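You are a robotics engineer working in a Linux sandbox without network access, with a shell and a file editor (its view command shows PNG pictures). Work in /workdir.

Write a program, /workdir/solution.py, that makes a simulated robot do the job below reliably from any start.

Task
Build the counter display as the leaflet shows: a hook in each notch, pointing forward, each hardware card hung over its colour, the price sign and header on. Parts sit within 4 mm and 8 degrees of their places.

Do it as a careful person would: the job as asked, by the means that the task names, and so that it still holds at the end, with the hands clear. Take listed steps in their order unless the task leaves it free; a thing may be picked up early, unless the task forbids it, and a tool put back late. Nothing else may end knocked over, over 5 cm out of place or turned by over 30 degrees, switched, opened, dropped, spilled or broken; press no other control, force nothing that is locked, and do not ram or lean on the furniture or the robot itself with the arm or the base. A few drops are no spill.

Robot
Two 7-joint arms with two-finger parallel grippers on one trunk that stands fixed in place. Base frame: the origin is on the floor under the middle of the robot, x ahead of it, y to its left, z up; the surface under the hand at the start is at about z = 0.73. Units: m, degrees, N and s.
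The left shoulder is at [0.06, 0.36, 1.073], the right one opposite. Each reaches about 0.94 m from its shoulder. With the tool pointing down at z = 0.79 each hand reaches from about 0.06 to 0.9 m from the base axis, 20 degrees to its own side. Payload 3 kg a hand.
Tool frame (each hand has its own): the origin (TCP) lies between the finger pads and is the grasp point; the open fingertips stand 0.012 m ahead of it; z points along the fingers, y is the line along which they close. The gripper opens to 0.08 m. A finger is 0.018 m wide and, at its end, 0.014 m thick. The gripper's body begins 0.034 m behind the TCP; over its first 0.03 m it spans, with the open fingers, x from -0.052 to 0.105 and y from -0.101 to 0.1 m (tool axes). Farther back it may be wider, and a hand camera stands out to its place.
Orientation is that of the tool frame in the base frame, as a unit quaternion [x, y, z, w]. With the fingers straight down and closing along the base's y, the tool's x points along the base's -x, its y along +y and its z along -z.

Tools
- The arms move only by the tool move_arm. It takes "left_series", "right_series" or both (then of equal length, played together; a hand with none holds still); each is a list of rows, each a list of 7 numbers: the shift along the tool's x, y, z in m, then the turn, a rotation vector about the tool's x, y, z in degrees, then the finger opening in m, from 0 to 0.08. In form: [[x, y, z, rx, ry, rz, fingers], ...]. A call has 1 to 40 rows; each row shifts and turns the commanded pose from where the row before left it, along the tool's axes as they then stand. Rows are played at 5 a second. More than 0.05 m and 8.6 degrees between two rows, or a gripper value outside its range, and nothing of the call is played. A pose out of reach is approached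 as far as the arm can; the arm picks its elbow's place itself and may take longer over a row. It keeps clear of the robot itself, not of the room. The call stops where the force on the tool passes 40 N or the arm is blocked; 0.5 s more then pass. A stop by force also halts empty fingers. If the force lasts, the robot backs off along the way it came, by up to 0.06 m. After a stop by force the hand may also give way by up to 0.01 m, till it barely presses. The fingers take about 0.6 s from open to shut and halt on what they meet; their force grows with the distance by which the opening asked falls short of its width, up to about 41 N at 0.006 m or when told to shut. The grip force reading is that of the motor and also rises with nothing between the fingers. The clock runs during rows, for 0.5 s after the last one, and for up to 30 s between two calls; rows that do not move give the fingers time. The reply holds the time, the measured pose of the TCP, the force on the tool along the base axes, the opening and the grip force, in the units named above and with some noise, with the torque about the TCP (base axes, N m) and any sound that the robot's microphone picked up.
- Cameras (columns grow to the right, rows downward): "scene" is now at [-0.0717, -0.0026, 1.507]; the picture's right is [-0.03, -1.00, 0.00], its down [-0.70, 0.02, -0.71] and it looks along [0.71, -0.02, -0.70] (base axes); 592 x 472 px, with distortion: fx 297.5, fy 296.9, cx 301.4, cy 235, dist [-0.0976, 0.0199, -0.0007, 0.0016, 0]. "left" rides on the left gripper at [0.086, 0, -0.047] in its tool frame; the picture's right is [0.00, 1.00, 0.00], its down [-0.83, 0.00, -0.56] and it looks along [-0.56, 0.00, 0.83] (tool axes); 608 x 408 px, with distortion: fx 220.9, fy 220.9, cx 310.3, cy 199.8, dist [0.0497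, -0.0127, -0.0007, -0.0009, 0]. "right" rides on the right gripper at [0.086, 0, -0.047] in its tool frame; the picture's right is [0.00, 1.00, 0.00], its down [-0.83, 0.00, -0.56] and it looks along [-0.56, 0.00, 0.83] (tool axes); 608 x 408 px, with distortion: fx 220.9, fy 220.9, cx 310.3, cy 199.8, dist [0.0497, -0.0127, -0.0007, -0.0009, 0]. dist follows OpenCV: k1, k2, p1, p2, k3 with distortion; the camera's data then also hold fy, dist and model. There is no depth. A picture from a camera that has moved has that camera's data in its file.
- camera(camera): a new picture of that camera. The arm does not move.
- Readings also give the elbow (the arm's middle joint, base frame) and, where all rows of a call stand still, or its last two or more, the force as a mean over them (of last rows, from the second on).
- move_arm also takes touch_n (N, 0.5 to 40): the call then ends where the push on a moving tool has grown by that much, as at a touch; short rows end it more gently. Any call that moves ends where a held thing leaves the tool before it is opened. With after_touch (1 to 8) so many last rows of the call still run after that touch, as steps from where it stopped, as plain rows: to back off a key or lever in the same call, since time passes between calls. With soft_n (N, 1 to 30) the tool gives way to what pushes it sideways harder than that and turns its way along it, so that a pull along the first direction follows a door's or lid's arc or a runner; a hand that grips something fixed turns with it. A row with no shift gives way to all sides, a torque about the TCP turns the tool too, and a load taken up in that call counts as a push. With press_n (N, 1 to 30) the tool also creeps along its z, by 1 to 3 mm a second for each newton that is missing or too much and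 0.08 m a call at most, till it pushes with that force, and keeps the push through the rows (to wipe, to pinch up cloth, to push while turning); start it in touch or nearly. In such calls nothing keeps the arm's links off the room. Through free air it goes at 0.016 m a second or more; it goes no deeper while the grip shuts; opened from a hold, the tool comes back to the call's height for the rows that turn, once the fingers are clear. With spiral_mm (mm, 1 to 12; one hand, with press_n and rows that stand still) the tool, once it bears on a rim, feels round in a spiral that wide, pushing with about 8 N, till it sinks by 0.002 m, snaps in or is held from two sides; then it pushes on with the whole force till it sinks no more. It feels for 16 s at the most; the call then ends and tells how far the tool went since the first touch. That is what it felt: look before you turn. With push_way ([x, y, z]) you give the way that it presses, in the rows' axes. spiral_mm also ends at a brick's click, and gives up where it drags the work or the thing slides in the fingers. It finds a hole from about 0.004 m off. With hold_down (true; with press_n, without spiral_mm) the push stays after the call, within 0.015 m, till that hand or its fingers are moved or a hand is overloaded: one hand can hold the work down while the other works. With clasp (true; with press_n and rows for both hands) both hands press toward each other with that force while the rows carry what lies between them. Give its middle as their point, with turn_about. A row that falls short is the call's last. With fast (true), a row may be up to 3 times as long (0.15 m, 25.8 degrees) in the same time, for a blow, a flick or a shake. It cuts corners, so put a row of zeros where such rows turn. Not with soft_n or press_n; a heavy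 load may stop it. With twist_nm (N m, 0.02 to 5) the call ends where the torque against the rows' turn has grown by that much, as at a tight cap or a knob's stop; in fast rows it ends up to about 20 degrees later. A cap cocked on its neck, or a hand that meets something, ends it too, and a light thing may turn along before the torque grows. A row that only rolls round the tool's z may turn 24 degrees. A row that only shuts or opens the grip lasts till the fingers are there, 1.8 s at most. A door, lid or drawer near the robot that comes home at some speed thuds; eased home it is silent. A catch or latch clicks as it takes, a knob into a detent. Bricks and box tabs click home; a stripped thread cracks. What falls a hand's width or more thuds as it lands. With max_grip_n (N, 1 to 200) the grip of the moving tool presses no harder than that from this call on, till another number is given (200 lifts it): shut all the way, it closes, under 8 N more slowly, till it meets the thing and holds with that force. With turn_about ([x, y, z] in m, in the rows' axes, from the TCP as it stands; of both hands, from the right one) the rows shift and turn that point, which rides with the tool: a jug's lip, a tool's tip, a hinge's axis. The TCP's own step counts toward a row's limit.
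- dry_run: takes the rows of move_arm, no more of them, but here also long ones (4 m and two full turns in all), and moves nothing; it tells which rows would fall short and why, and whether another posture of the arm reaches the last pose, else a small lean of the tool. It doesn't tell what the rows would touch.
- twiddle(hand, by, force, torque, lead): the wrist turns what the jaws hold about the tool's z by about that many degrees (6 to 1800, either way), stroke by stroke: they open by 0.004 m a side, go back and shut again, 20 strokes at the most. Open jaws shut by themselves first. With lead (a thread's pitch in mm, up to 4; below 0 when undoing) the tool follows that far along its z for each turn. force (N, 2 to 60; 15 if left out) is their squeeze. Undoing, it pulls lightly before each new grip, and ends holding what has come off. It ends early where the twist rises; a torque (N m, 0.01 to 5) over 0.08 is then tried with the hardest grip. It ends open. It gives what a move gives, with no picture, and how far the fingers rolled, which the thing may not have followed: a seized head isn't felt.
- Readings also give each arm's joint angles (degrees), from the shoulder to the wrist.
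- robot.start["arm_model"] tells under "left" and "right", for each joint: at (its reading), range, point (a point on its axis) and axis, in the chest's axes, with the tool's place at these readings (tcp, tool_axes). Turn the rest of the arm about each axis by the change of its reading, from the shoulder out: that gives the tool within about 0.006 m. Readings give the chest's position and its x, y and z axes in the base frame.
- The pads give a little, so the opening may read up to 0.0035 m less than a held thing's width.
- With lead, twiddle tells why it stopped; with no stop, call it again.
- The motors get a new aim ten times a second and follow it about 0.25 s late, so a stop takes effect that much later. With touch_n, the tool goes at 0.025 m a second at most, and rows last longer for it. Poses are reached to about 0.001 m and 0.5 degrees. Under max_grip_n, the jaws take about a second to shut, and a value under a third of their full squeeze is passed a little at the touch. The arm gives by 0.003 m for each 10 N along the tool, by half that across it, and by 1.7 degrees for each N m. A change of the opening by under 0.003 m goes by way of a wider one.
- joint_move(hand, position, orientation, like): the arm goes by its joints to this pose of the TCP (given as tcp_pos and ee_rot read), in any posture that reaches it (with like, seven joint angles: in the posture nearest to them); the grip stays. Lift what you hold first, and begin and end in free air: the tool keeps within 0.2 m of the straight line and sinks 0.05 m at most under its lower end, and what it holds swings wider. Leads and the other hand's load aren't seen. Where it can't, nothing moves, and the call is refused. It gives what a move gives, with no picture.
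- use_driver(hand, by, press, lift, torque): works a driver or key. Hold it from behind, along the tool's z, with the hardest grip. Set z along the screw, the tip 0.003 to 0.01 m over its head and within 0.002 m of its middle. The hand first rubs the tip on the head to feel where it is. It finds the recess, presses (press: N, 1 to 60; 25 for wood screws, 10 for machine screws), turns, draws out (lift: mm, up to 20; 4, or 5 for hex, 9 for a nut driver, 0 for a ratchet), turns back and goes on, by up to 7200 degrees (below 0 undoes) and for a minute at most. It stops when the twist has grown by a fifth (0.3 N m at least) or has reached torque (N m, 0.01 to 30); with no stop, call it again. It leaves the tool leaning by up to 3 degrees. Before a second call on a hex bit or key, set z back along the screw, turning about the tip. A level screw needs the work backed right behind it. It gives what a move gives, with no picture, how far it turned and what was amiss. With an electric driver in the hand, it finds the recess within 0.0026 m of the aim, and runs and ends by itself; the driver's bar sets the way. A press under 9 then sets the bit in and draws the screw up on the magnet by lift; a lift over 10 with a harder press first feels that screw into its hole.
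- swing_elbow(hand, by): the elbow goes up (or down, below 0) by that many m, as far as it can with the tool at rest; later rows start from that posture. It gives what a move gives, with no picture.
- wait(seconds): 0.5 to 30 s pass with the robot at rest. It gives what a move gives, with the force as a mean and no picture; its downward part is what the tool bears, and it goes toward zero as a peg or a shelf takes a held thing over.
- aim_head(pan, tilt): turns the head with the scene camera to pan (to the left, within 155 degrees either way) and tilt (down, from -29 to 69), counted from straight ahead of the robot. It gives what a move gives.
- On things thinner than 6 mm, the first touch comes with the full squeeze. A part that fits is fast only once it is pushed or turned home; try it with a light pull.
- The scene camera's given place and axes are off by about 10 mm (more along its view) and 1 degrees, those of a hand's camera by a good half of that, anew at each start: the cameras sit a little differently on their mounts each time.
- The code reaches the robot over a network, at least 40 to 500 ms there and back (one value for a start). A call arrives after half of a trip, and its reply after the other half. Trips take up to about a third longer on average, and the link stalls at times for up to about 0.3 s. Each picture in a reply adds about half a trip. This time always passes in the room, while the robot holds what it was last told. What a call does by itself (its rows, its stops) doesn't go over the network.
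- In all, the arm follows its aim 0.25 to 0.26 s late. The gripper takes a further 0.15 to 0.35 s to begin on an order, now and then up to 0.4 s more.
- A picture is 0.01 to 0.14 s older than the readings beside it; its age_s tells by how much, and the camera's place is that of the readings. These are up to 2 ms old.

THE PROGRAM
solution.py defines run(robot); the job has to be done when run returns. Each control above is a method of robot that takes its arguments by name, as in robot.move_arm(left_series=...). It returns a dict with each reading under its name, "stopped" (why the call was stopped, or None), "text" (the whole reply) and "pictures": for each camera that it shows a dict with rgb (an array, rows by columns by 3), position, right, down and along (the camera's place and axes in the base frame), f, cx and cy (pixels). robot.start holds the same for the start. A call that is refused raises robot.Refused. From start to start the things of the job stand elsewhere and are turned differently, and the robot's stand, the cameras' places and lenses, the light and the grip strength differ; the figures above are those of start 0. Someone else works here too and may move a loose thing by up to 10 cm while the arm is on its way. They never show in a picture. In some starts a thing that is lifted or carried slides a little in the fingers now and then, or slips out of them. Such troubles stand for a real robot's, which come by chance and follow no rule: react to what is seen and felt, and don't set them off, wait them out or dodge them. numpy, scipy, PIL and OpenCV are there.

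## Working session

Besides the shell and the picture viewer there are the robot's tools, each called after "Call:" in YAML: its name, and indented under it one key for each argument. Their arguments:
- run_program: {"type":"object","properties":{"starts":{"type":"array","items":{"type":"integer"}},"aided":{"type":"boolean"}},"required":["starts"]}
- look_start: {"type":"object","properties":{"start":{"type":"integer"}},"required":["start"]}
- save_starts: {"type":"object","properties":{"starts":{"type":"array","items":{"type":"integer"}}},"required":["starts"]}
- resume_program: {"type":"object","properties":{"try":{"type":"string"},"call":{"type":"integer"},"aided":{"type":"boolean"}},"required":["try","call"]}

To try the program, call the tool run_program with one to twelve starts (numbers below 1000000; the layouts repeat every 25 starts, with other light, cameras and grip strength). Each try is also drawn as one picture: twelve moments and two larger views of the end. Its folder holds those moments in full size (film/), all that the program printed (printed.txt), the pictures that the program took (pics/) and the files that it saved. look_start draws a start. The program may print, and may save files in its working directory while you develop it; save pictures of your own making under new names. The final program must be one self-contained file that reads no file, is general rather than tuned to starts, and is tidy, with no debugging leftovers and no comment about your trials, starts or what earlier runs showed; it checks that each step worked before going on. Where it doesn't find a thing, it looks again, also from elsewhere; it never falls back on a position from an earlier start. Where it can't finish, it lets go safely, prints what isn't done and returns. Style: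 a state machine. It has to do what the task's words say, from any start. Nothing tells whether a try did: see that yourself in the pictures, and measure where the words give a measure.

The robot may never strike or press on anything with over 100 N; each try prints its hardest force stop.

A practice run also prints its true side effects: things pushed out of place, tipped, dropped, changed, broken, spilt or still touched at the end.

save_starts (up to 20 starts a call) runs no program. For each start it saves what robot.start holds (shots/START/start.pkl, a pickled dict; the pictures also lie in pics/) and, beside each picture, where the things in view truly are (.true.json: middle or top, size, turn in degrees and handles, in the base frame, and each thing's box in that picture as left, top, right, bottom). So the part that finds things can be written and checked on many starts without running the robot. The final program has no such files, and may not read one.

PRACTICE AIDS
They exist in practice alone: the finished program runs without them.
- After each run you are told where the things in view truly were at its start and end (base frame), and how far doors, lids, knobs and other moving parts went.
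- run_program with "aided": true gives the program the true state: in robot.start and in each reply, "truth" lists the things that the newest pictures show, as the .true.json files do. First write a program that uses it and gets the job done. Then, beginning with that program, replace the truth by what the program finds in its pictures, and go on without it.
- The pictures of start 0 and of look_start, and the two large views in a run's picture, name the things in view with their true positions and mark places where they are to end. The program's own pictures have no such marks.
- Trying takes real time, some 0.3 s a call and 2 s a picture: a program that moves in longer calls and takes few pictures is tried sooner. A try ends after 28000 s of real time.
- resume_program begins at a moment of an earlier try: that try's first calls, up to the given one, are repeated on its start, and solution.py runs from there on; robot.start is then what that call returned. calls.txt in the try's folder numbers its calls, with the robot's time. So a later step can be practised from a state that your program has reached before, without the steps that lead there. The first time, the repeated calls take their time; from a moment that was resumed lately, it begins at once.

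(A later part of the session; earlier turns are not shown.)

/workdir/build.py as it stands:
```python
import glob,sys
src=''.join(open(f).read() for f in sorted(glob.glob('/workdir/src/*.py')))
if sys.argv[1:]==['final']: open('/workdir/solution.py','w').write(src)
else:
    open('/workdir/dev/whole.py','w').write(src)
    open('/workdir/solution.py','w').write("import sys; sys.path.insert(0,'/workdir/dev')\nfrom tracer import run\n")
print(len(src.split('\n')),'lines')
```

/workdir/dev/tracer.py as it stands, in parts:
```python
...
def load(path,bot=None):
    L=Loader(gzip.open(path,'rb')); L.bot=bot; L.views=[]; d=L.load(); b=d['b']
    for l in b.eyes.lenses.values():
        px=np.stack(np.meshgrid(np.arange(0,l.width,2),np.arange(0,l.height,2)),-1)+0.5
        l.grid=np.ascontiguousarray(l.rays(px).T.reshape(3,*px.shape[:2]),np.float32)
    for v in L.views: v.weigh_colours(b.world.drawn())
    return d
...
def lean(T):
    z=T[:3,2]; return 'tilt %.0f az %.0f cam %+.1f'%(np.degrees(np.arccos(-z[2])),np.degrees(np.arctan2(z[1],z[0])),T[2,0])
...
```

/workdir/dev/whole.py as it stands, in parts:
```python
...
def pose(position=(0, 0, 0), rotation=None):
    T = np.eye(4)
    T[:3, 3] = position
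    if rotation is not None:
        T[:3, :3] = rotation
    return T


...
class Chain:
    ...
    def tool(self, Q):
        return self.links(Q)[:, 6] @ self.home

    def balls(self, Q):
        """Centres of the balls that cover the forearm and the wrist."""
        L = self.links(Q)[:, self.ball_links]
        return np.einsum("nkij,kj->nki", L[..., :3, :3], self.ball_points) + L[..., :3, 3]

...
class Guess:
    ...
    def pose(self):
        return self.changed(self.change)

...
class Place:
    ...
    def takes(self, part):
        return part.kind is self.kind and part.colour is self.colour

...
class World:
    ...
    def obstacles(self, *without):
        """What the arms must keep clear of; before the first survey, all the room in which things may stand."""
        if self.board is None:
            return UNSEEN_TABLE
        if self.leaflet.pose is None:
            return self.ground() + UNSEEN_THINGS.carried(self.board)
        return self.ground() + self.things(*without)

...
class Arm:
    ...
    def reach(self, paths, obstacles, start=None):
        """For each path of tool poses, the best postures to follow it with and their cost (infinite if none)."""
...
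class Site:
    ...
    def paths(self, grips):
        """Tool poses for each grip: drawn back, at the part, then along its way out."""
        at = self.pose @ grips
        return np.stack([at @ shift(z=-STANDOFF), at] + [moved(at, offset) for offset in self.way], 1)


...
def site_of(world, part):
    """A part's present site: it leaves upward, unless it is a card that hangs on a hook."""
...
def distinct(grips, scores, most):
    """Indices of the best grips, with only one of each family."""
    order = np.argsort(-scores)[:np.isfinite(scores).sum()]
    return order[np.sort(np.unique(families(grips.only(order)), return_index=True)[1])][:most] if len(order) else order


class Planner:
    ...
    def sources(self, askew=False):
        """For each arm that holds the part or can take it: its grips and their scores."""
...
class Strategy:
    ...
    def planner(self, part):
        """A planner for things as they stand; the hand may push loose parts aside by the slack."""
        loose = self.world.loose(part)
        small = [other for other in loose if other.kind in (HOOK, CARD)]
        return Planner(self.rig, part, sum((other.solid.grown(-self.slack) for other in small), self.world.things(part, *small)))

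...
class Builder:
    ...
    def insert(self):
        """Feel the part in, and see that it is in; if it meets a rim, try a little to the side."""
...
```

```bash
cd /workdir && cat src/d_kit.py src/f_world.py
```

```text
# ---------------------------------------------------------------- the hand and the kit (sizes in mm)

FINGER_SPARE, GRAZE = 0.004, 3e-4
STANDOFF = 0.06
PAD = np.array([(x, 0, z) for x in np.linspace(-8, 8, 13) for z in np.linspace(-5, 11, 13)]) / 1000
HAND_BODY = boxes_of(box(19, 101, (-50, -35)), box(24, 103, (-105, -46)), box((-53, -20), 20, (-80, -36)),
                     box((76, 114), 17, (-84, -42)), box((20, 95), 10, (-108, -70)), box(44, 100, (-150, -104)),
                     paint=Paint.ROBOT)


def finger_boxes(opening):
    steps = (((0, 14.6), (-6, 12.5)), ((5, 20), (-14, -1)), ((9, 26), (-26, -11)), ((10, 27), (-42, -20)))
    return boxes_of(*[box(9 + (z[1] < -5), side * (500 * opening + np.array(y)), z) for side in (-1, 1) for y, z in steps],
                    paint=Paint.ROBOT)


def hand_boxes(opening, sweep=0.0, margin=0.0):
    """Fingers, palm and wrist in the tool frame, drawn back by `sweep`; `margin` pads all but the fingers."""
    hand = finger_boxes(opening) + HAND_BODY.grown(margin)
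    return Boxes(moved(hand.poses, -Z * sweep / 2), hand.halves + Z * sweep / 2, hand.paints)


class Grips:
    """Ways to hold a part, one row for each.

    poses, widths: the tool in the part's frame and the width held, with the fingers shut
    takes, spans: the same for the open fingers, before the part has turned into line with them
    points: where the part is pinched; merits: how well
    firm: whether it is held well enough to be fitted in its place
    margins: the room that is asked for round the body of the hand
    """

    def __init__(self, **columns):
        vars(self).update(columns)

    def __len__(self):
        return len(self.widths)

    def __add__(self, other):
        return Grips(**{name: np.concatenate([column, vars(other)[name]]) for name, column in vars(self).items()})

    def only(self, which):
        return Grips(**{name: column[which] for name, column in vars(self).items()})

    def but(self, **columns):
        return Grips(**{**vars(self), **columns})

    def taking(self):
        return self.but(poses=self.takes, widths=self.spans)

    def turned(self, axes, degrees):
        """The turns about these axes through the points at which the part is pinched."""
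        about = np.radians(degrees) * np.broadcast_to(axes, self.points.shape)
        return twist(np.c_[self.points, about]) @ twist(np.c_[-self.points, 0 * about])

    def gaps(self, T, obstacles, most, sweep=STANDOFF):
        """Room that the open hand has on its way to or from each grip on a part at T."""
        room = np.zeros(len(self))
        for width, margin in set(zip(self.widths, self.margins)):
            these = (self.widths == width) & (self.margins == margin)
            hand = hand_boxes(min(width + 2 * FINGER_SPARE, 0.08), sweep, margin)
            room[these] = hand.gaps(T @ self.poses[these], obstacles, most)
        return room


class Kind:
    """A kind of part.

    holds: (point, closing axis, width, merit) of the places where the fingers may take it
    twins: the motions that leave it looking the same
    stable, shaky: those of its axes that may point up; it is set aside only with a stable one up
    rockers: the axes about which it may be set down a little tipped, as it rocks back by itself
    """

    def __init__(self, name, shape, holds, twins, stable, shaky, rockers=()):
        self.name, self.shape, self.holds = name, shape, holds
        self.twins = [np.eye(4)] + twins
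        self.rests = np.array([self.resting(up) for up in (*stable, *shaky)])
        ups = sorted({tuple(np.round(twin[:3, :3] @ up)) for up in stable for twin in self.twins})
        self.stable = [self.resting(np.array(up)) for up in ups]
        self.tipped = [(self.resting(np.array(up)), self.resting(np.array(up), turn(axis, degrees)))
                       for up in ups for axis in rockers for degrees in (-18, 18)]

    def resting(self, up, tip=np.eye(4)):
        """Its pose on a level surface, with its middle over the origin."""
        T = inv(pose(self.shape.middle) @ tip @ frame(0, up, np.eye(3)[np.abs(up).argmin()]))
        return moved(T, -Z * apply(T, self.shape.corners)[:, 2].min())

    def pinch(self, poses, width):
        """For each tool pose in the part's frame: how well the pads hold it, whether at all, and whether firmly."""
        touched = np.einsum("nij,pj->npi", poses[:, :3, :3], PAD + Y * (width / 2 - 0.001)) + poses[:, None, :3, 3]
        touched = (self.shape.solid.distance(touched.reshape(-1, 3)) < 0).reshape(len(poses), -1)
        count = touched.sum(1)
        centre = touched @ PAD / np.maximum(count, 1)[:, None]
        spread = np.sqrt(np.maximum(touched @ (PAD ** 2).sum(1) / np.maximum(count, 1) - (centre ** 2).sum(1), 0))
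        bite = np.where(touched, 0.012 - PAD[:, 2], 0).max(1)
        return (spread / 0.006 + np.minimum(bite, 0.012) / 0.012, count >= 3,
                (count >= 4) & (spread > 0.002) & (bite > 0.003))

    def grips(self):
        found = []
        for point, axis, width, merit in self.holds:
            point, width = np.array(point) / 1000, width / 1000
            facing = frame(point, np.roll(axis, 1), np.roll(axis, 2))
            poses = np.array([facing @ turn(Y, degrees) @ shift(z=depth) for degrees in range(0, 360, 15)
                              for depth in np.arange(-20.8, 2, 1.2) / 1000])
            merits, held, firm = self.pinch(poses, width)
            free = held & (hand_boxes(width + 0.001, 0, 0.004).gaps(poses, self.shape.solid, 0.001) > GRAZE)
            found += [(poses[k] @ turn(Z, roll), width, merit + merits[k], point, firm[k] and merit > -1)
                      for k in np.flatnonzero(free) for roll in (0, 180)]
        poses, widths, merits, points, firm = map(np.array, zip(*found))
        grips = Grips(poses=poses, widths=widths, takes=poses, spans=widths, merits=merits, points=points, firm=firm,
                      margins=np.full(len(poses), 0.004))
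        return grips.only(grips.gaps(np.eye(4), self.shape.solid, 0.001) > GRAZE)


def polygon(corners):
    return list(zip(corners, np.roll(corners, 1, 0)))


def card_shape(colour):
    turns = np.radians(np.arange(0, 360, 30))
    lines = []
    for x in (-1.15, 1.15):
        lines += polygon(np.c_[np.full(len(turns), x), 5.3 * np.cos(turns), HOLE_Z + 5.3 * np.sin(turns)])
        lines += [((x, -23, z), (x, 23, z)) for z in (14, 23)]
    return Shape({colour: [box(1, 23, 46)]},
                 {Paint.TEAL: [box(1.1, 23, (14, 23))],
                  Paint.ANY: [box(1.1, 4.5, (HOLE_Z - 4.5, HOLE_Z + 4.5)), box(1.1, 11, (-30, 6))]},
                 lines, clear=[box(7, 15.5, (-34.2, 10.2))])


HALF_TURN = [turn(Z, 180)]
POST_Y = (-150, 150)
NOTCH_Y = (-102, -34, 34, 102)
PATCHES = {Paint.RED: 102, Paint.YELLOW: 34, Paint.BLUE: -34, Paint.GREEN: -102}
PATCH_X, PLINTH_TOP, SOCKET_X, SLOT_X = 55, 16, 85, 23
SHOULDER, BAR_HEIGHT, HOLE_Z, CARD_X = 150, 20, 32, 48

POST = Kind("post", Shape({Paint.BROWN: [box(9, 9, (0, SHOULDER)), box(6, 6, (SHOULDER, 187)), box(4.7, 4.7, (187, 190))]}),
            [((0, 0, z), axis, 18, -abs(z - 95) / 300) for z in (25, 70, 100, 130) for axis in (X, Y)]
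            + [((0, 0, 172), axis, 12, -0.4) for axis in (X, Y)],
            [turn(Z, degrees) for degrees in (90, 180, 270)], [X], [Z])

PRICE = Kind("price sign", Shape({Paint.WHITE: [box(2, 35, (0, 42))]},
                                 {Paint.ANY: [box(2.1, 28, (29, 37))], Paint.DIGITS: [box(2.1, 17, (8, 26))]}),
             [((0, y, 32), X, 4, -abs(y) / 100) for y in (-20, 0, 20)] + [((0, 0, z), Y, 70, -0.3) for z in (18, 31)],
             HALF_TURN, [], [Z, X, Y])

CROSSBAR = Kind("crossbar", Shape({Paint.WHITE: [box(7, 138, (0, BAR_HEIGHT))]
                                   + [wall for y in POST_Y for wall in tube(0, y, (12, 12), (6.5, 6.5), (0, BAR_HEIGHT))]
                                   + [box(7, (y + s * 10, y + s * 13), (BAR_HEIGHT, 24)) for y in NOTCH_Y for s in (-1, 1)]}),
                [((0, y, 11), X, 14, -abs(y) / 250) for y in (-118, -68, -34, 0, 34, 68, 118)]
                + [((0, y, 11), X, 24, -0.8) for y in POST_Y]
                + [((0, y, 10), Z, 20, -0.2 - abs(y) / 250) for y in (-68, 0, 68)],
                HALF_TURN, [Z, X], [-Z])

HEADER = Kind("header", Shape({Paint.TEAL: [box(3, 138, (17, 66))],
                               Paint.ORANGE: [box(12, (y - 12, y + 12), (0, 30)) for y in POST_Y]}),
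              [((0, y, 54), X, 6, -abs(y) / 250) for y in (-110, -70, -35, 0, 35, 70, 110)]
              + [((0, y, 41.5), Z, 49, -0.2 - abs(y) / 250) for y in (-70, 0, 70)],
              HALF_TURN, [Z], [X])

HOOK = Kind("hook", Shape({Paint.BLACK: [box(10.5, 8, (21, 24)), box((7.6, 10.5), 8, (0, 21)), box((-10.5, -7.6), 8, (0, 21))]},
                          rods=[((-10.5, 0, 3.3), (-59, 0, 3.3), 1.6), ((-59, 0, 3.3), (-68, 0, 8.8), 1.6)],
                          spacing=0.002),
            [((0, 0, 17), Y, 16, 0), ((0, 0, 15), X, 21, 0)] + [((x, 0, 12), Z, 24, -1.5) for x in (-8, 8)]
            + [((x, 0, 3.3), axis, 3.2, -2) for x in (-26, -45) for axis in (Y, Z)],
            [], [Z, Y, -Y], [-Z], [X])

CARD = Kind("card", card_shape(Paint.ANY),
            [((0, 0, z), Y, 46, 0) for z in (-34, -14, 6)] + [((0, 0, 32), Y, 46, -1)] + [((x, 0, -12), Y, 31, 0) for x in (-4, 4)]
            + [((x, y, -12), Z, 44.4, -0.1) for x in (-4, 4) for y in (-8, 8)],
            HALF_TURN, [X], [Z, -Z, Y], [Y, Z])

PLINTH = Shape({Paint.TEAL: [box((7.5, 116.5), 169.5, (0, PLINTH_TOP))],
                Paint.ORANGE: [wall for y in POST_Y for wall in tube(SOCKET_X, y, (14.3, 14.3), (11.3, 11.3), (PLINTH_TOP, 52))]
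                + tube(SLOT_X, 0, (6.6, 40), (2.8, 36.5), (PLINTH_TOP, 24.6))},
               {colour: [box((PATCH_X - 11, PATCH_X + 11), (y - 21, y + 21), (PLINTH_TOP, PLINTH_TOP + 1))]
                for colour, y in PATCHES.items()},
               [line for y in PATCHES.values() for line in polygon([(PATCH_X + 11 * a, y + 21 * b, PLINTH_TOP + 1.01)
                                                                    for a, b in ((-1, -1), (1, -1), (1, 1), (-1, 1))])],
               spacing=0.004)

BOARD = Shape({Paint.BOARD: [box(170, 440, (-10, 0))]}, {Paint.WHITE: [box((-165, -150), (320, 431), (0, 0.1))]}, spacing=0.01)
HOLDERS = boxes_of(*[wall for y in (240, 320) for wall in tube(100, y, (17.7, 17.7), (11, 11), (0, 22.4))],
                   *[box((x - 5.5, x + 5.5), (y - 29, y + 29), (0, 10.5)) for x in (-12, 84) for y in (-255, -345)],
                   *tube(-100, -300, (6, 41), (3, 37), (0, 10.3)),
                   *[box((-85, -35), (y - 5, y + 5), (0, 8)) for y in (-68, 68)], paint=Paint.BROWN)
TABLE = boxes_of(box((-210, 550), 600, (-60, -10)), paint=Paint.TABLE)
STAND = [box((3, 45), 210, (25, 220)), box((45, 100), 210, (55, 140))]
LEAFLET = Shape({Paint.WHITE: [box((0, 3), 210, (0, 297))]}, {Paint.WHITE: STAND}, clear=STAND, spacing=0.01)
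LEAFLET_LEAN = 30
TABLE_HEIGHT, TOLERANCE = 0.73, (0.004, 8)
UNSEEN_TABLE = boxes_of(box((450, 1400), 900, (0, 950)), box((900, 1400), 900, (0, 1010)))
UNSEEN_THINGS = boxes_of(box((-110, 190), 400, (0, 195)), box(200, 470, (0, 80)), box((230, 450), 430, (0, 270)))


# ---------------------------------------------------------------- what is known of the table

class Trouble(Exception):
    """A step did not go as planned."""


class Part:
    """`misses` lists the grips that came to nothing, as tool poses in the part's frame."""

    def __init__(self, kind, colour=None):
        self.kind, self.colour = kind, colour
        self.shape = card_shape(colour) if colour else kind.shape
        self.name = f"{colour.name.lower()} {kind.name}" if colour else kind.name
        self.pose = self.last_seen = None
        self.misses, self.missing = [], False

    @property
    def solid(self):
        return self.shape.solid.carried(self.pose)

    @property
    def middle(self):
        return apply(self.pose, self.shape.middle)

    def marks(self, T=None):
        """Some points strewn over the part, where it is or else at T."""
        return apply(self.pose if T is None else T, self.shape.skin[:30])

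    def like(self, T):
        """Of the poses in which the part looks as it does now, the one nearest to T."""
        return min((self.pose @ twin for twin in self.kind.twins), key=lambda same: gap(same, T)[1])

    def nearest(self, T):
        """Of the poses in which the part would look as at T, the one nearest to its own."""
        return min((T @ twin for twin in self.kind.twins), key=lambda same: gap(same, self.pose)[1])

    def miss(self, T):
        """How far the part's middle is from where it would be at T, and by how much it is turned."""
        middle = pose(self.shape.middle)
        return gap(self.like(T) @ middle, T @ middle)


class Place:
    """Where a part is to end (mm, in the board's frame), and the places whose parts carry it.

    way: the offsets by which a part leaves the place; at the last but one it is just free
    play: how far it may be off along each axis at that point and still go in; 0 along the way itself
    force: the push (N) that it may take to get a part in
    drop: how far over the place it is let go, where the fingers have no room lower down or nothing may be pressed
    part, found: the part that is in it, and the pose in which that was found to sit
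    """

    def __init__(self, name, kind, home, way, play, force, supports=(), drop=0, colour=None):
        self.name, self.kind, self.colour, self.supports = name, kind, colour, supports
        self.force, self.drop = force, drop / 1000
        self.home, self.way, self.play = pose(np.array(home) / 1000), np.array(way) / 1000, np.array(play) / 1000
        self.part, self.found, self.setbacks, self.tries = None, None, 0, 0

    def takes(self, part):
        return part.kind is self.kind and part.colour is self.colour

    def carried(self):
        return all(support.part for support in self.supports)

    def fill(self, part):
        self.part = part
        for place in (self, *self.supports):
            place.found = place.part.pose


def leaflet_places():
    """The places in the leaflet's order."""
    def upward(depth):
        return [(0, 0, depth + 6), (0, 0, depth + 27)]

    bar_z = PLINTH_TOP + SHOULDER
    hook_z, header_z = bar_z - 1, bar_z + BAR_HEIGHT
    posts = [Place(f"{side} post", POST, (SOCKET_X, y, PLINTH_TOP), upward(36), (2, 2, 0), 12)
             for side, y in zip(("right", "left"), POST_Y)]
    price = Place("price sign", PRICE, (SLOT_X, 0, PLINTH_TOP), upward(9), (0.8, 1.5, 0), 7)
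    bar = Place("crossbar", CROSSBAR, (SOCKET_X, 0, bar_z), upward(40), (1.6, 1.6, 0), 8, posts)
    hooks = {y: Place(f"hook over {colour.name.lower()}", HOOK, (SOCKET_X, y, hook_z), upward(23), (0.6, 2, 0), 4, [bar], 6)
             for colour, y in reversed(PATCHES.items())}
    over_the_tip = [(0, 0, 3.7), (-21, 0, 3.7), (-31, 0, 8.7), (-40, 0, 9.2), (-59, 0, 9.2)]
    cards = [Place(f"{colour.name.lower()} card", CARD, (CARD_X, y, hook_z - HOLE_Z - 0.4), over_the_tip, (0, 3, 3), 3,
                   [hooks[y]], 1.5, colour) for colour, y in PATCHES.items()]
    header = Place("header", HEADER, (SOCKET_X, 0, header_z), upward(20), (1.6, 1.6, 0), 8, posts)
    return [*posts, price, bar, *hooks.values(), *cards, header]


class World:
    """The board's pose, the leaflet, the parts and their places; a pose is None while it is not known.

    `plinth` is the board's pose again, as the hand that works at the display has last measured it."""

    def __init__(self):
        self.board = self.plinth = None
        self.leaflet = Part(Kind("leaflet", LEAFLET, [], [], [], []))
        self.parts = ([Part(kind) for kind in (CROSSBAR, HEADER, POST, POST, PRICE)]
                      + [Part(CARD, colour) for colour in PATCHES] + [Part(HOOK) for _ in NOTCH_Y])
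        self.places = leaflet_places()

    def known(self, *without):
        return [part for part in (self.leaflet, *self.parts) if part.pose is not None and part not in without]

    def place_of(self, part):
        return next((place for place in self.places if place.part is part), None)

    def loose(self, *without):
        return [part for part in self.known(self.leaflet, *without) if not self.place_of(part)]

    def vacate(self, part):
        for place in self.places:
            if place.part is part:
                place.part = None

    def lose(self, part):
        self.vacate(part)
        part.pose, part.last_seen = None, part.last_seen if part.pose is None else part.pose

    def bears(self, part):
        """Whether the part carries another one that is in its place, and so must be in its own."""
        return any(place.part and support.part is part for place in self.places for support in place.supports)

    def hanger(self, part):
        """The card's place on whose hook the part hangs, well or badly, if there is one."""
        return next((place for place in self.places if part.kind is place.kind is CARD and place.carried()
                     and part.miss(self.seat(place))[0] < 0.035), None)

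    def take_stock(self):
        """Note which parts have left their places, and which have come to sit in one."""
        for place in self.places:
            if place.part and not (place.carried() and within(place.part.miss(place.found), *np.multiply(TOLERANCE, 1.5))):
                place.part = None
            for part in self.loose():
                if (not place.part and place.carried() and place.takes(part)
                        and within(part.miss(self.rest(place)), *np.multiply(TOLERANCE, 0.9))):
                    place.fill(part)

    def seat(self, place):
        """The pose in which a part fits the place, as its supports really stand."""
        home = self.plinth @ place.home
        if not place.supports or not place.carried():
            return home
        if len(place.supports) == 1:
            support = place.supports[0]
            return support.part.like(self.board @ support.home) @ inv(support.home) @ place.home
        right, left = (apply(support.part.pose, POST.shape.high * Z) for support in place.supports)
        return frame((*(right + left)[:2] / 2, home[2, 3]), Z, np.cross(left - right, Z))

    def rest(self, place):
        """The pose in which a part stays when it is let go in its seat: a card hangs plumb, however its hook may droop."""
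        seat = self.seat(place)
        hole = HOLE_Z / 1000 * Z
        return moved(frame(apply(seat, hole), Z, seat[:3, 0]), -hole) if place.kind is CARD else seat

    def ground(self):
        return (TABLE + BOARD.solid).carried(self.board)

    def sunk(self, shape, poses):
        """How deep the shape reaches into the board or the table at each pose."""
        on_board = np.float32(inv(self.board) @ poses)
        x, y, z = (on_board[:, :3, :3] @ np.float32(shape.corners.T) + on_board[:, :3, 3:]).transpose(1, 0, 2)
        inside = np.minimum(BOARD.high[0] - np.abs(x), BOARD.high[1] - np.abs(y))
        return np.maximum(np.where(inside > 0, np.minimum(inside, -z), -1), BOARD.low[2] - z).max(1)

    def things(self, *without):
        """All that stands on the board and the table."""
        return sum((part.solid for part in self.known(*without)), (HOLDERS + PLINTH.solid).carried(self.board))

    def obstacles(self, *without):
        """What the arms must keep clear of; before the first survey, all the room in which things may stand."""
        if self.board is None:
            return UNSEEN_TABLE
        if self.leaflet.pose is None:
            return self.ground() + UNSEEN_THINGS.carried(self.board)
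        return self.ground() + self.things(*without)

    def shown(self, *without):
        """The leaflet and the parts, as a camera sees them."""
        return sum((part.shape.shown.carried(part.pose) for part in self.known(*without)), Boxes())

    def drawn(self, *without):
        """All that is known, as a camera sees it."""
        if self.board is None:
            return Boxes()
        return (TABLE + BOARD.shown + HOLDERS + PLINTH.shown).carried(self.board) + self.shown(*without)
```

```bash
cd /workdir && cat dev/sm.sh; cat dev/tracer.py | head -170; cat src/b_kin.py
```

```text
#!/bin/sh
grep -v "^    gauge\|^    hand\|^    follow\|^  \(approach\|carry\|watch\|verify\|set_down\|board\)\|observer dist\|    touch" "$1/printed.txt" | sed 's/ (tilt \([0-9]*\) az \([-0-9]*\) cam [-+.0-9]*)/ <\1,\2>/g; s/ cpu [0-9]*$//' | cut -c1-${2:-170}
"""Dev wrapper: logs states, fits and truth; dumps cases and checkpoints."""
import os
for k in ('OMP_NUM_THREADS','OPENBLAS_NUM_THREADS'): os.environ[k]='1'
import sys,time,pickle,re,gzip,traceback,resource,shutil
import whole as W
from whole import *
cv2.setNumThreads(1)
np.set_printoptions(precision=1,suppress=True,linewidth=200)
U=np.array([1000]*3+[57.3]*3)
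class Bot:
    def __init__(s,robot): s.r=robot; s.start=robot.start; s.Refused=robot.Refused; s.calls=0; s.cpu=0; s.now=robot.start['t']; s.pics=0; s.truth=None; s.t=0; s.out=open('moves.txt','w'); os.makedirs('img',exist_ok=True)
    def __getattr__(s,name):
        if name.startswith('__'): raise AttributeError(name)
        def call(**k):
            s.calls+=1; cpu=time.process_time()-getattr(s,'cpu',0); t0=getattr(s,'now',0)
            try:
                r=getattr(s.r,name)(**k); s.cpu=time.process_time(); s.now=r.get('t',t0)
                if name=='joint_move':
                    dq=np.abs(np.array(B.rig.readings[k['hand']+'_joint angles'])-k['like']).max(); ex=r['t']-t0-min(cpu,30)-0.85-0.0225*dq
                    if ex>1.35: print('   ! slow joint_move #%d dq %.0f extra %.1f cpu %.1f w %.0f'%(s.calls,dq,ex,cpu,1000*r[k['hand']+'_grip_width']),flush=True)
            except s.Refused as e:
                print('   REFUSED',s.calls,name,str(e)[:120],file=s.out,flush=True); raise
            if name=='camera':
                s.pics+=1; s.truth=(r.get('truth') or [])+([t for t in s.truth or [] if t not in (r.get('truth') or [])] if getattr(s,'last',-9)==s.calls-1 else []); s.last=s.calls
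                for c,p in r['pictures'].items():
                    p['tag']=(s.calls,c); cv2.imwrite('img/%04d_%s.png'%p['tag'],np.ascontiguousarray(p['rgb'][...,2::-1]),[cv2.IMWRITE_PNG_COMPRESSION,1])
            else:
                s.t=r['t']; h=k.get('hand') or ('left' if 'left_series' in k else 'right')
                snd=[l for l in r['text'].split('\n') if 'heard' in l.lower()]
                rows=k.get(h+'_series')
                print(s.calls,'t%.0f'%s.t,name,h,len(rows) if rows else '',np.array(r[h+'_tcp_pos'])*1000,'F',r[h+'_ft_force'],r[h+'_ft_torque'],'w %.1f'%(1000*r[h+'_grip_width']),(r['stopped'] or '')[:70],snd or '',file=s.out,flush=True)
                if snd or r['stopped'] and 'changed by as much' not in r['stopped']: print('   ! call',s.calls,name,(r['stopped'] or '')[:100],snd,flush=True)
            return r
        return call
BOT=None
import json
OPT=json.load(open('/workdir/dev/opts.json'))
_view=View.__init__
def view_init(s,picture,*a,**k): _view(s,picture,*a,**k); s.tag=picture.get('tag')
View.__init__=view_init
def view_state(s): return dict(png=cv2.imencode('.png',s.rgb,[cv2.IMWRITE_PNG_COMPRESSION,1])[1] if KEEP else None,given=s.given,lens=s.lens,blockers=s.blockers,play=s.play,tag=s.tag,dir=getattr(s,'dir',os.getcwd()),balance=getattr(s,'balance',None))
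KEEP=False
class Saver(pickle.Pickler):
    def persistent_id(s,o):
        if isinstance(o,Bot): return ('bot',)
        if isinstance(o,Kind) and o.name!='leaflet': return ('kind',o.name)
        if isinstance(o,Shape):
            for n,sh in SHAPES.items():
                if sh is o: return ('shape',n)
            return ('card',int(o.opaque.paints[0]))
        if isinstance(o,View): return ('view',view_state(o))
        if isinstance(o,np.ndarray) and o.dtype==np.float32 and o.ndim==3 and o.size>1e5: return ('grid',)
        if isinstance(o,dict) and 'pictures' in o: return ('dict',{k:v for k,v in o.items() if k!='pictures'})
KINDS={k.name:k for k in (POST,PRICE,CROSSBAR,HEADER,HOOK,CARD)}
SHAPES={**{n:k.shape for n,k in KINDS.items()},'plinth':PLINTH,'leaflet':LEAFLET}
import functools
cards=functools.cache(lambda c:card_shape(Paint(c)))
def picture_of(st):
    return cv2.imread('%s/img/%04d_%s.png'%(st['dir'],*st['tag']))[...,::-1]
class Loader(pickle.Unpickler):
    bot=None
    def persistent_load(s,p):
        if p[0]=='bot': return s.bot
        if p[0]=='kind': return KINDS[p[1]]
        if p[0]=='shape': return SHAPES[p[1]]
        if p[0]=='card': return cards(p[1])
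        if p[0]=='grid': return None
        if p[0]=='dict': return p[1]
        st=p[1]; v=View.__new__(View); v.rgb=np.ascontiguousarray(picture_of(st)); v.given,v.lens,v.blockers,v.tag,v.dir=st['given'],st['lens'],st['blockers'],st['tag'],st['dir']
        v.tone=cv2.GaussianBlur((np.float32(v.rgb)/255)**1.6,(0,0),0.5); v.costs=None; v.play=st.get('play',1.0); v.blockers.paints[v.blockers.paints==0]=Paint.ROBOT; s.views.append(v); return v
def load(path,bot=None):
    L=Loader(gzip.open(path,'rb')); L.bot=bot; L.views=[]; d=L.load(); b=d['b']
    for l in b.eyes.lenses.values():
        px=np.stack(np.meshgrid(np.arange(0,l.width,2),np.arange(0,l.height,2)),-1)+0.5
        l.grid=np.ascontiguousarray(l.rays(px).T.reshape(3,*px.shape[:2]),np.float32)
    for v in L.views: v.weigh_colours(b.world.drawn())
    return d
def save(name,**d):
    with gzip.open(name,'wb',1) as f: Saver(f).dump(dict(b=B,truth=BOT.truth,**d))
def truth_of(part,truth):
    c=[t for t in truth or [] if all(w in t['name'] for w in part.name.split())]
    if not c or part.pose is None: return ''
    t=min(c,key=lambda t:np.linalg.norm(np.array(t['centre'])-part.middle))
    return 'err %s (yaw %s tilt %s)'%((part.middle-t['centre'])*1000,t['yaw'],t['tilt'])
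def where(w,part): return 'lost' if part.pose is None else str((apply(inv(w.board),part.middle)*1000).round().astype(int))
def lean(T):
    z=T[:3,2]; return 'tilt %.0f az %.0f cam %+.1f'%(np.degrees(np.arccos(-z[2])),np.degrees(np.arctan2(z[1],z[0])),T[2,0])
def wrap(cls,name,after,before=None):
    f=getattr(cls,name)
    def g(s,*a,**k):
        pre=before and before(s,*a,**k); r=f(s,*a,**k); after(s,r,pre,*a,**k); return r
    g.__name__=name; setattr(cls,name,g)
def stats(F,g,held=False): return 'none' if not g else 'trust %.1f g/a %.1f a %.0f e %.2f/%.0f d %.1f'%(F.trust(g),g.gain/max(g.area,1),g.area,g.edge_support/max(g.edge_length,1),g.edge_length,1000*g.doubt(F.shape.corners))
def install():
    def pre_follow(F,*poses):
        if len(F.sights)<=6: save('case%04d_follow_%s.pk'%(BOT.calls,F.part.name.replace(' ','_')),part=F.part,views=[s.view for s in F.sights],poses=poses)
    def post_follow(F,g,pre,*poses):
        if not g: print('    follow',F.part.name,'not in sight'); return
        T=F.part.pose; F.part.pose=g.pose; m=F.part.miss(T)
        if len(F.sights)<=3 or F.trust(g)<1 or m[0]>0.0015: print('    follow #%d'%BOT.calls,F.part.name,'%dv'%len(F.sights),stats(F,g),'moved %.1f %.1f'%(m[0]*1000,m[1]),truth_of(F.part,BOT.truth),flush=True)
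        F.part.pose=T
    wrap(Finder,'follow',post_follow,pre_follow)
    def pre_hand(F,tool,grip): save('case%04d_hand_%s.pk'%(BOT.calls,F.part.name.replace(' ','_')),part=F.part,views=[s.view for s in F.sights],tool=tool,grip=grip)
    def post_hand(F,g,pre,tool,grip):
        T=F.part.pose; F.part.pose=g.pose
        print('    hand #%d'%BOT.calls,'%dv'%len(F.sights),stats(F,g,True),'slid',untwist(inv(tool)@g.pose@inv(T)@tool)*U,truth_of(F.part,BOT.truth),flush=True); F.part.pose=T
    wrap(Finder,'in_hand',post_hand,pre_hand)
    def post_search(F,g,pre,seeds):
        T=F.part.pose; F.part.pose=g and g.pose
        if not g or F.trust(g)<1.2 or B.surveys>1 or B.leg: print('    search',F.part.name,len(F.sights),'views',stats(F,g),where(F.world,F.part),truth_of(F.part,BOT.truth),flush=True)
        F.part.pose=T
    wrap(Finder,'search',post_search)
    def post_gauge(E,r,pre,place,guesses):
        for part in guesses:
            S=E.world.seat(place); M=pose(part.shape.middle)
            print('    gauge %dv seat'%len(E.views),untwist(inv(E.world.board@place.home)@S)*U,'part-seat',untwist(inv(S@M)@part.like(S)@M)*U,'d %.1f'%(1000*guesses[part].doubt(part.shape.corners)),truth_of(part,BOT.truth),flush=True)
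    wrap(Eyes,'gauge',post_gauge)
    def post_watch(E,r,pre,arm,site,room):
        if arm.other.parked_now(): print('    NO OBSERVER',flush=True); return
        v=(arm.other.pose@E.mounts[arm.other])[:3,3]-arm.load.middle
        print('    observer dist %.0f elev %.0f az %.0f along-y %.2f'%(1000*np.linalg.norm(v),90-angle(v,Z),np.degrees(np.arctan2(v[1],v[0])),abs(unit(v)@arm.pose[:3,1])),flush=True)
    wrap(Eyes,'watch',post_watch)
    def errand(S,r,pre,place): B._due=place.name; r or print('NO ERRAND for',place.name,flush=True)
    wrap(Strategy,'errand',errand)
    def state(name):
        f=getattr(Builder,name)
        def g(b):
            save('state%04d_%s.pk'%(BOT.calls,name),state=name)
            if b.troubles>=OPT['troubles'] or os.path.exists('/workdir/dev/STOP') or time.time()-T0>OPT['seconds']: print('ABORT'); return State.DONE
            if name not in('choose','lift','release','route','grip','align','insert'): print('  %s #%d t=%.0f'%(name,BOT.calls,BOT.t),flush=True)
            r=f(b); w=b.world
            if name=='survey': print('  board',w.board[:3,3]*1000,'; '.join(p.name+where(w,p) for p in w.parts),flush=True)
            if name in('choose','route') and r in(State.APPROACH,State.CARRY):
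                l=b.leg; d=l.destination; key=(d.place,tuple(d.pose[:2,3].round(3)))
                if name=='choose' or key!=b._key:
                    print('%s %s %s%s w%.0f%s %s (%s) -> %s (%s) real %.0f cpu %.0f'%('LEG' if name=='choose' else '  RE-ROUTE',b._due+':',l.part.name,where(w,l.part),l.grip.widths[0]*1000,'' if l.grip.firm[0] else '~' if np.allclose(l.grip.takes,l.grip.poses) else '~~',l.arm.side,lean(l.part.pose@l.grip.takes[0]),d.place.name if d.place else (apply(inv(w.board)@d.pose,l.part.shape.middle)*1000).round(),lean(d.pose@l.grip.poses[0]),time.time()-T0,time.process_time()),flush=True)
                b._key=key
            return r
        g.__name__=name; setattr(Builder,name,g)
    for s in State:
        if s is not State.DONE: state(s.name.lower())
    _feel=Arm.feel
    def feel(a,*targets,**k):
        r=_feel(a,*targets,**k)
        if r: print('    touch #%d short'%BOT.calls,(a.pose[:3,3]-targets[-1][:3,3])*1000,'F',a.force,np.array(a.reading('ft_torque'))*100,flush=True)
        return r
    Arm.feel=feel
def run(robot):
    global BOT,B,T0
    T0=time.time(); BOT=Bot(robot); install(); shutil.copy(W.__file__,'whole_used.py'); state=State.SURVEY
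    if os.path.exists('/workdir/dev/resume.txt') and robot.start['t']>0:
        d=load(open('/workdir/dev/resume.txt').read().strip(),BOT); B=d['b']; state=State[d['state'].upper()]
    else: B=Builder(BOT)
    try: B.run(state)
    finally:
        print('end t=%.0f real %.0f cpu %.0f mem %.0f calls %d pics %d troubles %d'%(BOT.t,time.time()-T0,time.process_time(),resource.getrusage(0).ru_maxrss/1024,BOT.calls,BOT.pics,B.troubles))

# ---------------------------------------------------------------- arm kinematics

class Chain:
    """Kinematics of one arm; every method takes a stack of postures (radians)."""

    def __init__(self, model, chest):
        axes, points = [], []
        T = chest
        for axis, point, at in zip(model["axis"], model["point"], model["at"]):
            axes.append(T[:3, :3] @ unit(axis))
            points.append(apply(T, point))
            T = T @ pose(point) @ turn(axis, -at) @ pose(-np.array(point))
        self.axes, self.points = np.array(axes), np.array(points)
        self.home = T @ pose(model["tcp"], Rotation.from_matrix(np.array(model["tool_axes"]).T).as_matrix())
        self.low, self.high = np.radians(model["range"]).T
        self.shoulder = self.points[1]
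        self.skew = np.array([np.cross(np.eye(3), a) for a in self.axes])
        self.skew2 = self.skew @ self.skew
        self.inward = np.sign(self.axes[0, 2])
        elbow, wrist = self.points[[3, 5]]
        balls = [(4, elbow + share * (wrist - elbow) + side * self.axes[5], 0.062)
                 for share in (0, 0.25, 0.5, 0.75, 1) for side in ((-0.06, 0, 0.06) if share > 0.4 else (0,))]
        back = apply(self.home, (0, 0, -0.207))
        balls += [(5, back + out * self.home[:3, 2], 0.052) for out in (-0.03, 0.01, 0.05)]
        self.ball_links, self.ball_points, self.ball_radii = map(np.array, zip(*balls))

    def links(self, Q):
        """Displacement of each link from the zero posture."""
        R = np.eye(3) + np.sin(Q)[..., None, None] * self.skew + (1 - np.cos(Q))[..., None, None] * self.skew2
        T = np.zeros(Q.shape + (4, 4))
        T[..., :3, :3] = R
        T[..., :3, 3] = self.points - np.einsum("nkij,kj->nki", R, self.points)
        T[..., 3, 3] = 1
        for k in range(1, 7):
            T[:, k] = T[:, k - 1] @ T[:, k]
        return T

    def tool(self, Q):
        return self.links(Q)[:, 6] @ self.home

    def balls(self, Q):
        """Centres of the balls that cover the forearm and the wrist."""
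        L = self.links(Q)[:, self.ball_links]
        return np.einsum("nkij,kj->nki", L[..., :3, :3], self.ball_points) + L[..., :3, 3]

    def strain(self, Q):
        """Grows as joints near their stops, the arm straightens or the elbow sinks."""
        near = np.degrees(np.minimum(Q - self.low, self.high - Q))
        near[:, 3] -= 20
        elbow = self.balls(Q)[:, 0, 2] - self.shoulder[2]
        return (np.maximum(1 - near / 30, 0) ** 2).sum(1) + np.maximum(0.08 - elbow, 0) * 3 + 0.1 * np.abs(Q[:, 2])

    def ease(self, targets):
        """A quick guess at how well the arm reaches tool poses: 0 at best, minus infinity if too far."""
        along_tool = targets[..., :3, 2]
        arm = targets[..., :3, 3] - 0.207 * along_tool - self.shoulder
        ahead = (arm * along_tool).sum(-1)
        length = np.linalg.norm(arm, axis=-1)
        stretch = np.hypot(ahead, np.sqrt(np.maximum(length ** 2 - ahead ** 2, 0)) - 0.088)
        ease = (-np.maximum(stretch - 0.66, 0) * 10 - np.maximum(-ahead / length - 0.1, 0) * 2
                - np.maximum(along_tool[..., 2] + 0.3, 0))
        return np.where((stretch < 0.717) & (ahead > -0.75 * length), ease, -np.inf)

    def seeds(self, targets):
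        """Several elbow-up postures to start from for each target: (targets, seeds, joints)."""
        way = targets[:, :3, 3] - 0.2 * targets[:, :3, 2] - self.shoulder
        Q = np.tile(np.radians([[0, 35, 0, 90, roll, 45, -45] for roll in (0, -65, 65, -135, 135)]), (len(targets), 1, 1))
        Q[..., 0] = self.inward * np.arctan2(way[:, 1], way[:, 0])[:, None]
        spins = np.radians(np.arange(-195, 110, 30))
        trials = np.repeat(Q[:, :, None], len(spins), 2)
        trials[..., 6] = spins
        R = self.tool(trials.reshape(-1, 7))[:, :3, :3].reshape(*trials.shape[:3], 3, 3)
        Q[..., 6] = spins[np.einsum("nskij,nij->nsk", R, targets[:, :3, :3]).argmax(2)]
        return Q

    def solve(self, targets, seeds, rounds=40):
        """Postures near the seeds that reach the targets, and which of them do."""
        Q = np.array(seeds, float)
        targets = np.broadcast_to(targets, (len(Q), 4, 4))
        low, high = self.low + np.radians(5), self.high - np.radians(5)
        low[3], high[5] = np.radians((35, 125))
        lever = 0.25
        live = np.arange(len(Q))
        reached = np.zeros(len(Q), bool)
        for _ in range(rounds):
            q = Q[live] = np.clip(Q[live], low, high)
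            L = self.links(q)
            T = L[:, 6] @ self.home
            spin = rotation_vectors(targets[live, :3, :3] @ T[:, :3, :3].transpose(0, 2, 1))
            error = np.hstack([targets[live, :3, 3] - T[:, :3, 3], lever * spin])
            size = np.linalg.norm(error, axis=1)
            reached[live] = size < 2e-4
            going = size >= 2e-4
            if not going.any():
                break
            live, q, L, T, error, size = (a[going] for a in (live, q, L, T, error, size))
            axes = np.einsum("nkij,kj->nki", L[..., :3, :3], self.axes)
            points = np.einsum("nkij,kj->nki", L[..., :3, :3], self.points) + L[..., :3, 3]
            J = np.concatenate([cross(axes, T[:, None, :3, 3] - points), lever * axes], 2)
            damping = (1e-5 + 0.05 * size ** 2)[:, None, None] * np.eye(6)
            free = np.ones_like(q)
            for _ in range(2):
                W = J * free[..., None]
                step = (W @ np.linalg.solve(W.transpose(0, 2, 1) @ W + damping, error[..., None]))[..., 0]
                free = free * ~(((q <= low) & (step < 0)) | ((q >= high) & (step > 0)))
            Q[live] = q + step * np.minimum(1, 0.5 / np.maximum(np.abs(step).max(1, keepdims=True), 1e-9))
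        return Q, reached
```

```bash
cd /workdir && grep -n "stopped\|refused" runs/015_start53/printed.txt | head -12; grep -n "LEG" runs/015_start53/printed.txt | tail -12 | cut -c1-260
```

```text
102:approach: the right arm was stopped on its way: None
108:approach: the right arm was stopped on its way: None
114:approach: the right arm was stopped on its way: None
120:approach: the right arm was stopped on its way: None
126:approach: the right arm was stopped on its way: None
132:approach: the right arm was stopped on its way: None
138:approach: the right arm was stopped on its way: None
144:approach: the right arm was stopped on its way: None
150:approach: the right arm was stopped on its way: None
52:LEG price sign: price sign[-100 -300   27] w4 right (tilt 15 az 104 cam -0.3) -> price sign (tilt 15 az 89 cam -0.3) real 429 cpu 49
61:LEG price sign: price sign[-100 -299   21] w4 right (tilt 15 az -90 cam +0.3) -> price sign (tilt 15 az 89 cam +0.3) real 456 cpu 51
80:LEG crossbar: crossbar[-61   0  20] w24 right (tilt 45 az 91 cam +0.7) -> crossbar (tilt 45 az 90 cam +0.7) real 537 cpu 54
100:LEG hook over green: hook[-210  202   -2] w16 right (tilt 90 az -6 cam +0.0) -> hook over green (tilt 15 az 0 cam -0.3) real 644 cpu 60
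106:LEG hook over green: hook[-210  202   -2] w16 right (tilt 90 az -6 cam +0.0) -> hook over green (tilt 15 az 0 cam -0.3) real 688 cpu 65
112:LEG hook over green: hook[-210  202   -2] w16 right (tilt 90 az -6 cam +0.0) -> hook over green (tilt 15 az 0 cam -0.3) real 727 cpu 68
118:LEG hook over green: hook[-210  202   -2] w16 right (tilt 90 az -7 cam +0.0) -> hook over green (tilt 15 az 0 cam -0.3) real 764 cpu 71
124:LEG hook over green: hook[-210  202   -2] w16 right (tilt 90 az -6 cam +0.0) -> hook over green (tilt 15 az 0 cam -0.3) real 801 cpu 74
130:LEG hook over green: hook[-210  202   -2] w16 right (tilt 90 az -6 cam +0.0) -> hook over green (tilt 15 az 0 cam -0.3) real 840 cpu 77
136:LEG hook over green: hook[-210  202   -2] w16 right (tilt 90 az -6 cam +0.0) -> hook over green (tilt 15 az 0 cam -0.3) real 878 cpu 80
142:LEG hook over green: hook[-209  202   -2] w16 right (tilt 90 az -6 cam +0.0) -> hook over green (tilt 15 az 0 cam -0.3) real 914 cpu 83
148:LEG hook over green: hook[-210  202   -2] w16 right (tilt 90 az -6 cam +0.0) -> hook over green (tilt 15 az 0 cam -0.3) real 948 cpu 86
```

```bash
cd /workdir && sed -n 96,108p runs/015_start53/printed.txt | cut -c1-220; grep -n "REFUSED" runs/015_start53/moves.txt | head -8; awk '$1>=190 && $1<=215' runs/015_start53/moves.txt | cut -c1-200 | head -40; grep -c REFUSED runs/015_*/moves.txt runs/012_*/moves.txt
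```

```text
  true_up #233 t=403
  verify #237 t=413
    follow #239 crossbar 2v trust 2.3 g/a 2.8 a 11881 e 0.74/2139 d 0.5 moved 1.9 0.7 err [ 0.8 -0.8  1.9] (yaw -90.0 tilt 0)
    gauge 2v seat [-1.3 -0.6  0.   0.  -0.   0.3] part-seat [ 1.   0.1  1.   0.  -0.4 -0.1] d 0.3 err [ 0.7 -0.9  2.3] (yaw -90.0 tilt 0)
LEG hook over green: hook[-210  202   -2] w16 right (tilt 90 az -6 cam +0.0) -> hook over green (tilt 15 az 0 cam -0.3) real 644 cpu 60
  approach #239 t=413
approach: the right arm was stopped on its way: None
  recover #245 t=431
    follow #253 yellow card 3v trust 2.7 g/a 3.2 a 9403 e 0.78/1507 d 0.5 moved 0.7 0.1 err [ 0.9 -0.2  1.7] (yaw 120.0 tilt 90)
    follow #253 hook 3v trust 1.7 g/a 2.2 a 2247 e 0.68/884 d 0.5 moved 0.3 0.4 err [ 1.5 -0.   1.5] (yaw -39.0 tilt 90)
LEG hook over green: hook[-210  202   -2] w16 right (tilt 90 az -6 cam +0.0) -> hook over green (tilt 15 az 0 cam -0.3) real 688 cpu 65
  approach #253 t=444
approach: the right arm was stopped on its way: None
165:   REFUSED 244 joint_move it found no way there; nothing moved
174:   REFUSED 256 joint_move it found no way there; nothing moved
183:   REFUSED 268 joint_move it found no way there; nothing moved
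192:   REFUSED 280 joint_move it found no way there; nothing moved
201:   REFUSED 292 joint_move it found no way there; nothing moved
210:   REFUSED 304 joint_move it found no way there; nothing moved
219:   REFUSED 316 joint_move it found no way there; nothing moved
228:   REFUSED 328 joint_move it found no way there; nothing moved
190 t340 move_arm right 1 [747.9 -31.7 806.8] F [1.2, -0.2, -0.6] [0.0, 0.01, 0.01] w 3.5  
191 t341 move_arm right 1 [748.9 -30.9 806.8] F [0.5, -0.6, -0.5] [0.01, -0.01, 0.03] w 3.5  
192 t345 move_arm right 15 [748.3 -31.1 791.8] F [-0.2, -2.0, 0.4] [-0.04, -0.02, -0.04] w 3.5 stopped in row 15 (right hand): the force on the tool changed by as mu 
195 t347 move_arm right 1 [748.4 -31.1 791.8] F [-0.6, 0.0, -0.5] [-0.03, -0.02, -0.02] w 12.6  
196 t350 move_arm right 13 [748.8 -45.5 849.5] F [-1.1, 0.4, 0.6] [-0.05, 0.01, 0.0] w 12.6  
199 t356 joint_move left  [ 420.1  479.6 1052.9] F [0.5, 0.4, -0.7] [-0.04, 0.02, 0.02] w 26.3  
200 t357 move_arm right 1 [749.  -45.8 849.4] F [0.4, 0.3, 0.3] [-0.01, 0.02, -0.03] w 32.2  
201 t360 joint_move right  [ 763.7 -136.7 1264.5] F [0.1, 0.1, 0.1] [-0.03, 0.01, -0.01] w 32.2  
202 t361 joint_move right  [ 665.3 -224.5  865.4] F [-0.2, -0.1, -0.2] [0.0, 0.01, -0.02] w 32.2  
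203 t363 joint_move right  [ 665.9 -224.6  805.5] F [-0.1, 0.1, -0.9] [-0.01, 0.02, 0.02] w 32.2  
205 t366 move_arm right 9 [ 665.1 -201.7  782.7] F [0.6, -0.3, 0.3] [0.01, 0.0, 0.03] w 32.2  
207 t368 move_arm right 6 [ 666.2 -185.5  765.1] F [-0.2, 0.4, 0.0] [0.0, 0.01, 0.0] w 32.2  
208 t369 move_arm right 3 [ 665.7 -182.8  763.6] F [-0.1, 0.3, 0.6] [0.02, -0.01, 0.01] w 32.2  
209 t370 move_arm right 1 [ 665.4 -182.7  762.5] F [0.1, 0.3, -0.4] [0.0, -0.04, -0.01] w 32.2  
210 t371 move_arm right 1 [ 665.6 -181.7  763.7] F [0.7, 0.6, -0.7] [0.01, 0.01, 0.0] w 32.2  
211 t372 move_arm right 1 [ 665.7 -182.8  762.5] F [-1.0, -0.3, 0.1] [-0.03, -0.01, 0.03] w 32.2  
212 t373 move_arm right 1 [ 665.9 -183.   762.7] F [-1.3, -0.1, 0.8] [-0.03, -0.01, -0.03] w 23.6  
213 t377 move_arm right 13 [ 665.1 -183.7  810.7] F [0.5, 0.9, -0.8] [-0.13, -0.01, 0.01] w 23.6  
215 t379 joint_move right  [ 684.1 -251.   870.5] F [0.9, 0.2, -0.4] [-0.12, 0.02, 0.01] w 23.6  
runs/015_start50/moves.txt:1
runs/015_start51/moves.txt:0
runs/015_start53/moves.txt:9
runs/015_start56/moves.txt:0
runs/015_start68/moves.txt:0
runs/015_start80/moves.txt:4
runs/012_start32/moves.txt:5
runs/012_start43/moves.txt:5
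runs/012_start52/moves.txt:3
runs/012_start54/moves.txt:3
runs/012_start55/moves.txt:7
runs/012_start66/moves.txt:2
runs/012_start73/moves.txt:3
```

```bash
cd /workdir && sed -n 158,170p runs/015_start53/moves.txt | cut -c1-200; cat > dev/t53.py <<'E'
import sys; sys.path.insert(0,'/workdir/dev')
import tracer as T
from whole import *
import glob
d=T.load(glob.glob('/workdir/runs/015_start53/state0239_approach.pk')[0]); b=d['b']
arm,part,grip=b.arm,b.part,b.leg.grip
postures,costs=arm.reach(site_of(b.world,part).paths(grip.takes),b.world.obstacles(part))
print(np.degrees(postures[0]),costs)
c=arm.chain.balls(postures[0,:1])[0]
print(c*1000)
print(arm.chain.tool(postures[0,:1])[0])
print(np.degrees(arm.chain.low),np.degrees(arm.chain.high))
for a,g,s in b.strategy.planner(part).sources():
    k=distinct(g,s,10)
    for i in k: print(a.side,T.lean(part.pose@g.takes[i]),g.widths[i],s[i])
E
python build.py; python dev/t53.py
```

```text
235 t408 move_arm right 4 [ 810.5 -184.2  920.9] F [-0.7, 1.2, 0.4] [-0.12, -0.01, 0.0] w 23.6  
236 t410 move_arm right 1 [ 810.7 -183.4  920.9] F [-0.2, -0.7, 0.4] [0.02, 0.01, 0.01] w 31.6  
237 t413 move_arm right 12 [ 811.  -225.6  962.8] F [0.3, 0.1, -0.1] [0.0, 0.0, -0.01] w 31.6  
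240 t419 joint_move left  [ 419.9  480.2 1053.3] F [0.0, -0.2, 0.7] [-0.02, 0.01, 0.0] w 26.3  
241 t420 move_arm right 1 [ 810.8 -225.7  963. ] F [0.8, -0.1, 0.4] [0.0, -0.04, 0.0] w 23.7  
242 t423 joint_move right  [ 778.7 -160.3 1164.2] F [-0.5, -0.6, -0.2] [0.01, -0.01, -0.01] w 23.7  
243 t429 joint_move right  [383.3 192.2 860.2] F [0.4, 0.1, -0.1] [-0.03, 0.04, -0.02] w 23.7  
   REFUSED 244 joint_move it found no way there; nothing moved
245 t431 move_arm right 8 [421.5 166.7 782.6] F [0.3, 0.1, -0.4] [0.01, 0.02, 0.01] w 23.7  
246 t432 move_arm right 11 [421.4 166.7 782.7] F [-1.0, -0.6, 0.1] [0.02, 0.03, -0.01] w 23.7  
247 t434 joint_move right  [424. 193. 849.] F [0.1, -1.1, -1.2] [-0.01, -0.02, 0.0] w 23.7  
249 t437 joint_move right  [505.9 124.2 878.3] F [-0.2, -0.4, 0.6] [-0.02, 0.0, 0.0] w 23.7  
251 t438 joint_move right  [453.5 171.4 937.9] F [0.2, 0.1, -0.4] [-0.01, -0.03, 0.03] w 23.7  
2659 lines
[[  69.7   61.3    1.8   98.1 -103.3   86.7 -110.4]
 [  65.9   62.9   -1.    94.2 -107.    82.  -111.5]
 [  66.    55.3   -1.2  100.1 -106.8   81.4 -113.2]] [0.3]
[[ 276.     0.1 1185.8]
 [ 264.5   35.3 1094.8]
 [ 258.8  126.4 1024.7]
 [ 253.1   70.5 1003.8]
 [ 247.3   14.5  982.9]
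 [ 247.4  161.6  933.8]
 [ 241.6  105.6  912.9]
 [ 235.8   49.7  892. ]
 [ 235.9  196.7  842.8]
 [ 230.1  140.8  821.9]
 [ 224.4   84.8  801. ]
 [ 203.4  174.3  739.4]
 [ 243.2  170.2  739.5]
 [ 283.   166.1  739.5]]
[[ 0.1 -0.   1.   0.4]
 [ 1.  -0.  -0.1  0.2]
 [ 0.   1.   0.   0.7]
 [ 0.   0.   0.   1. ]]
[-164.  -99. -164.    6. -164.  -33. -209.] [164.  99. 164. 174. 164. 179. 119.]
left tilt 0 az 46 cam -0.0 0.021 1.8683139504915125
left tilt 0 az 46 cam +0.0 0.021 1.6953357977228891
left tilt 15 az 9 cam -0.3 0.021 1.5774367037513284
left tilt 30 az 9 cam +0.5 0.021 1.5469718355511612
left tilt 15 az 9 cam +0.3 0.021 1.5212314364270145
left tilt 15 az -171 cam -0.3 0.021 1.5057424513806148
left tilt 45 az 9 cam +0.7 0.021 1.2630619008100354
left tilt 30 az 9 cam -0.5 0.021 1.0948471412213308
left tilt 60 az 9 cam +0.9 0.021 0.9685990438434099
left tilt 60 az 9 cam -0.9 0.021 0.7448691600680639
right tilt 0 az 46 cam -0.0 0.021 2.0042629308958944
right tilt 15 az 9 cam -0.3 0.021 1.880623109174911
right tilt 30 az 9 cam -0.5 0.021 1.759145903114453
right tilt 0 az 46 cam +0.0 0.021 1.7163165670594505
right tilt 30 az 9 cam +0.5 0.021 1.6859662875740322
right tilt 15 az 9 cam +0.3 0.021 1.6606278004332187
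right tilt 45 az 9 cam +0.7 0.021 1.5771401067117066
right tilt 45 az 9 cam -0.7 0.021 1.5484012288923688
right tilt 60 az 9 cam +0.9 0.021 1.3938787822103218
right tilt 15 az -171 cam -0.3 0.021 1.3861711820607674
```

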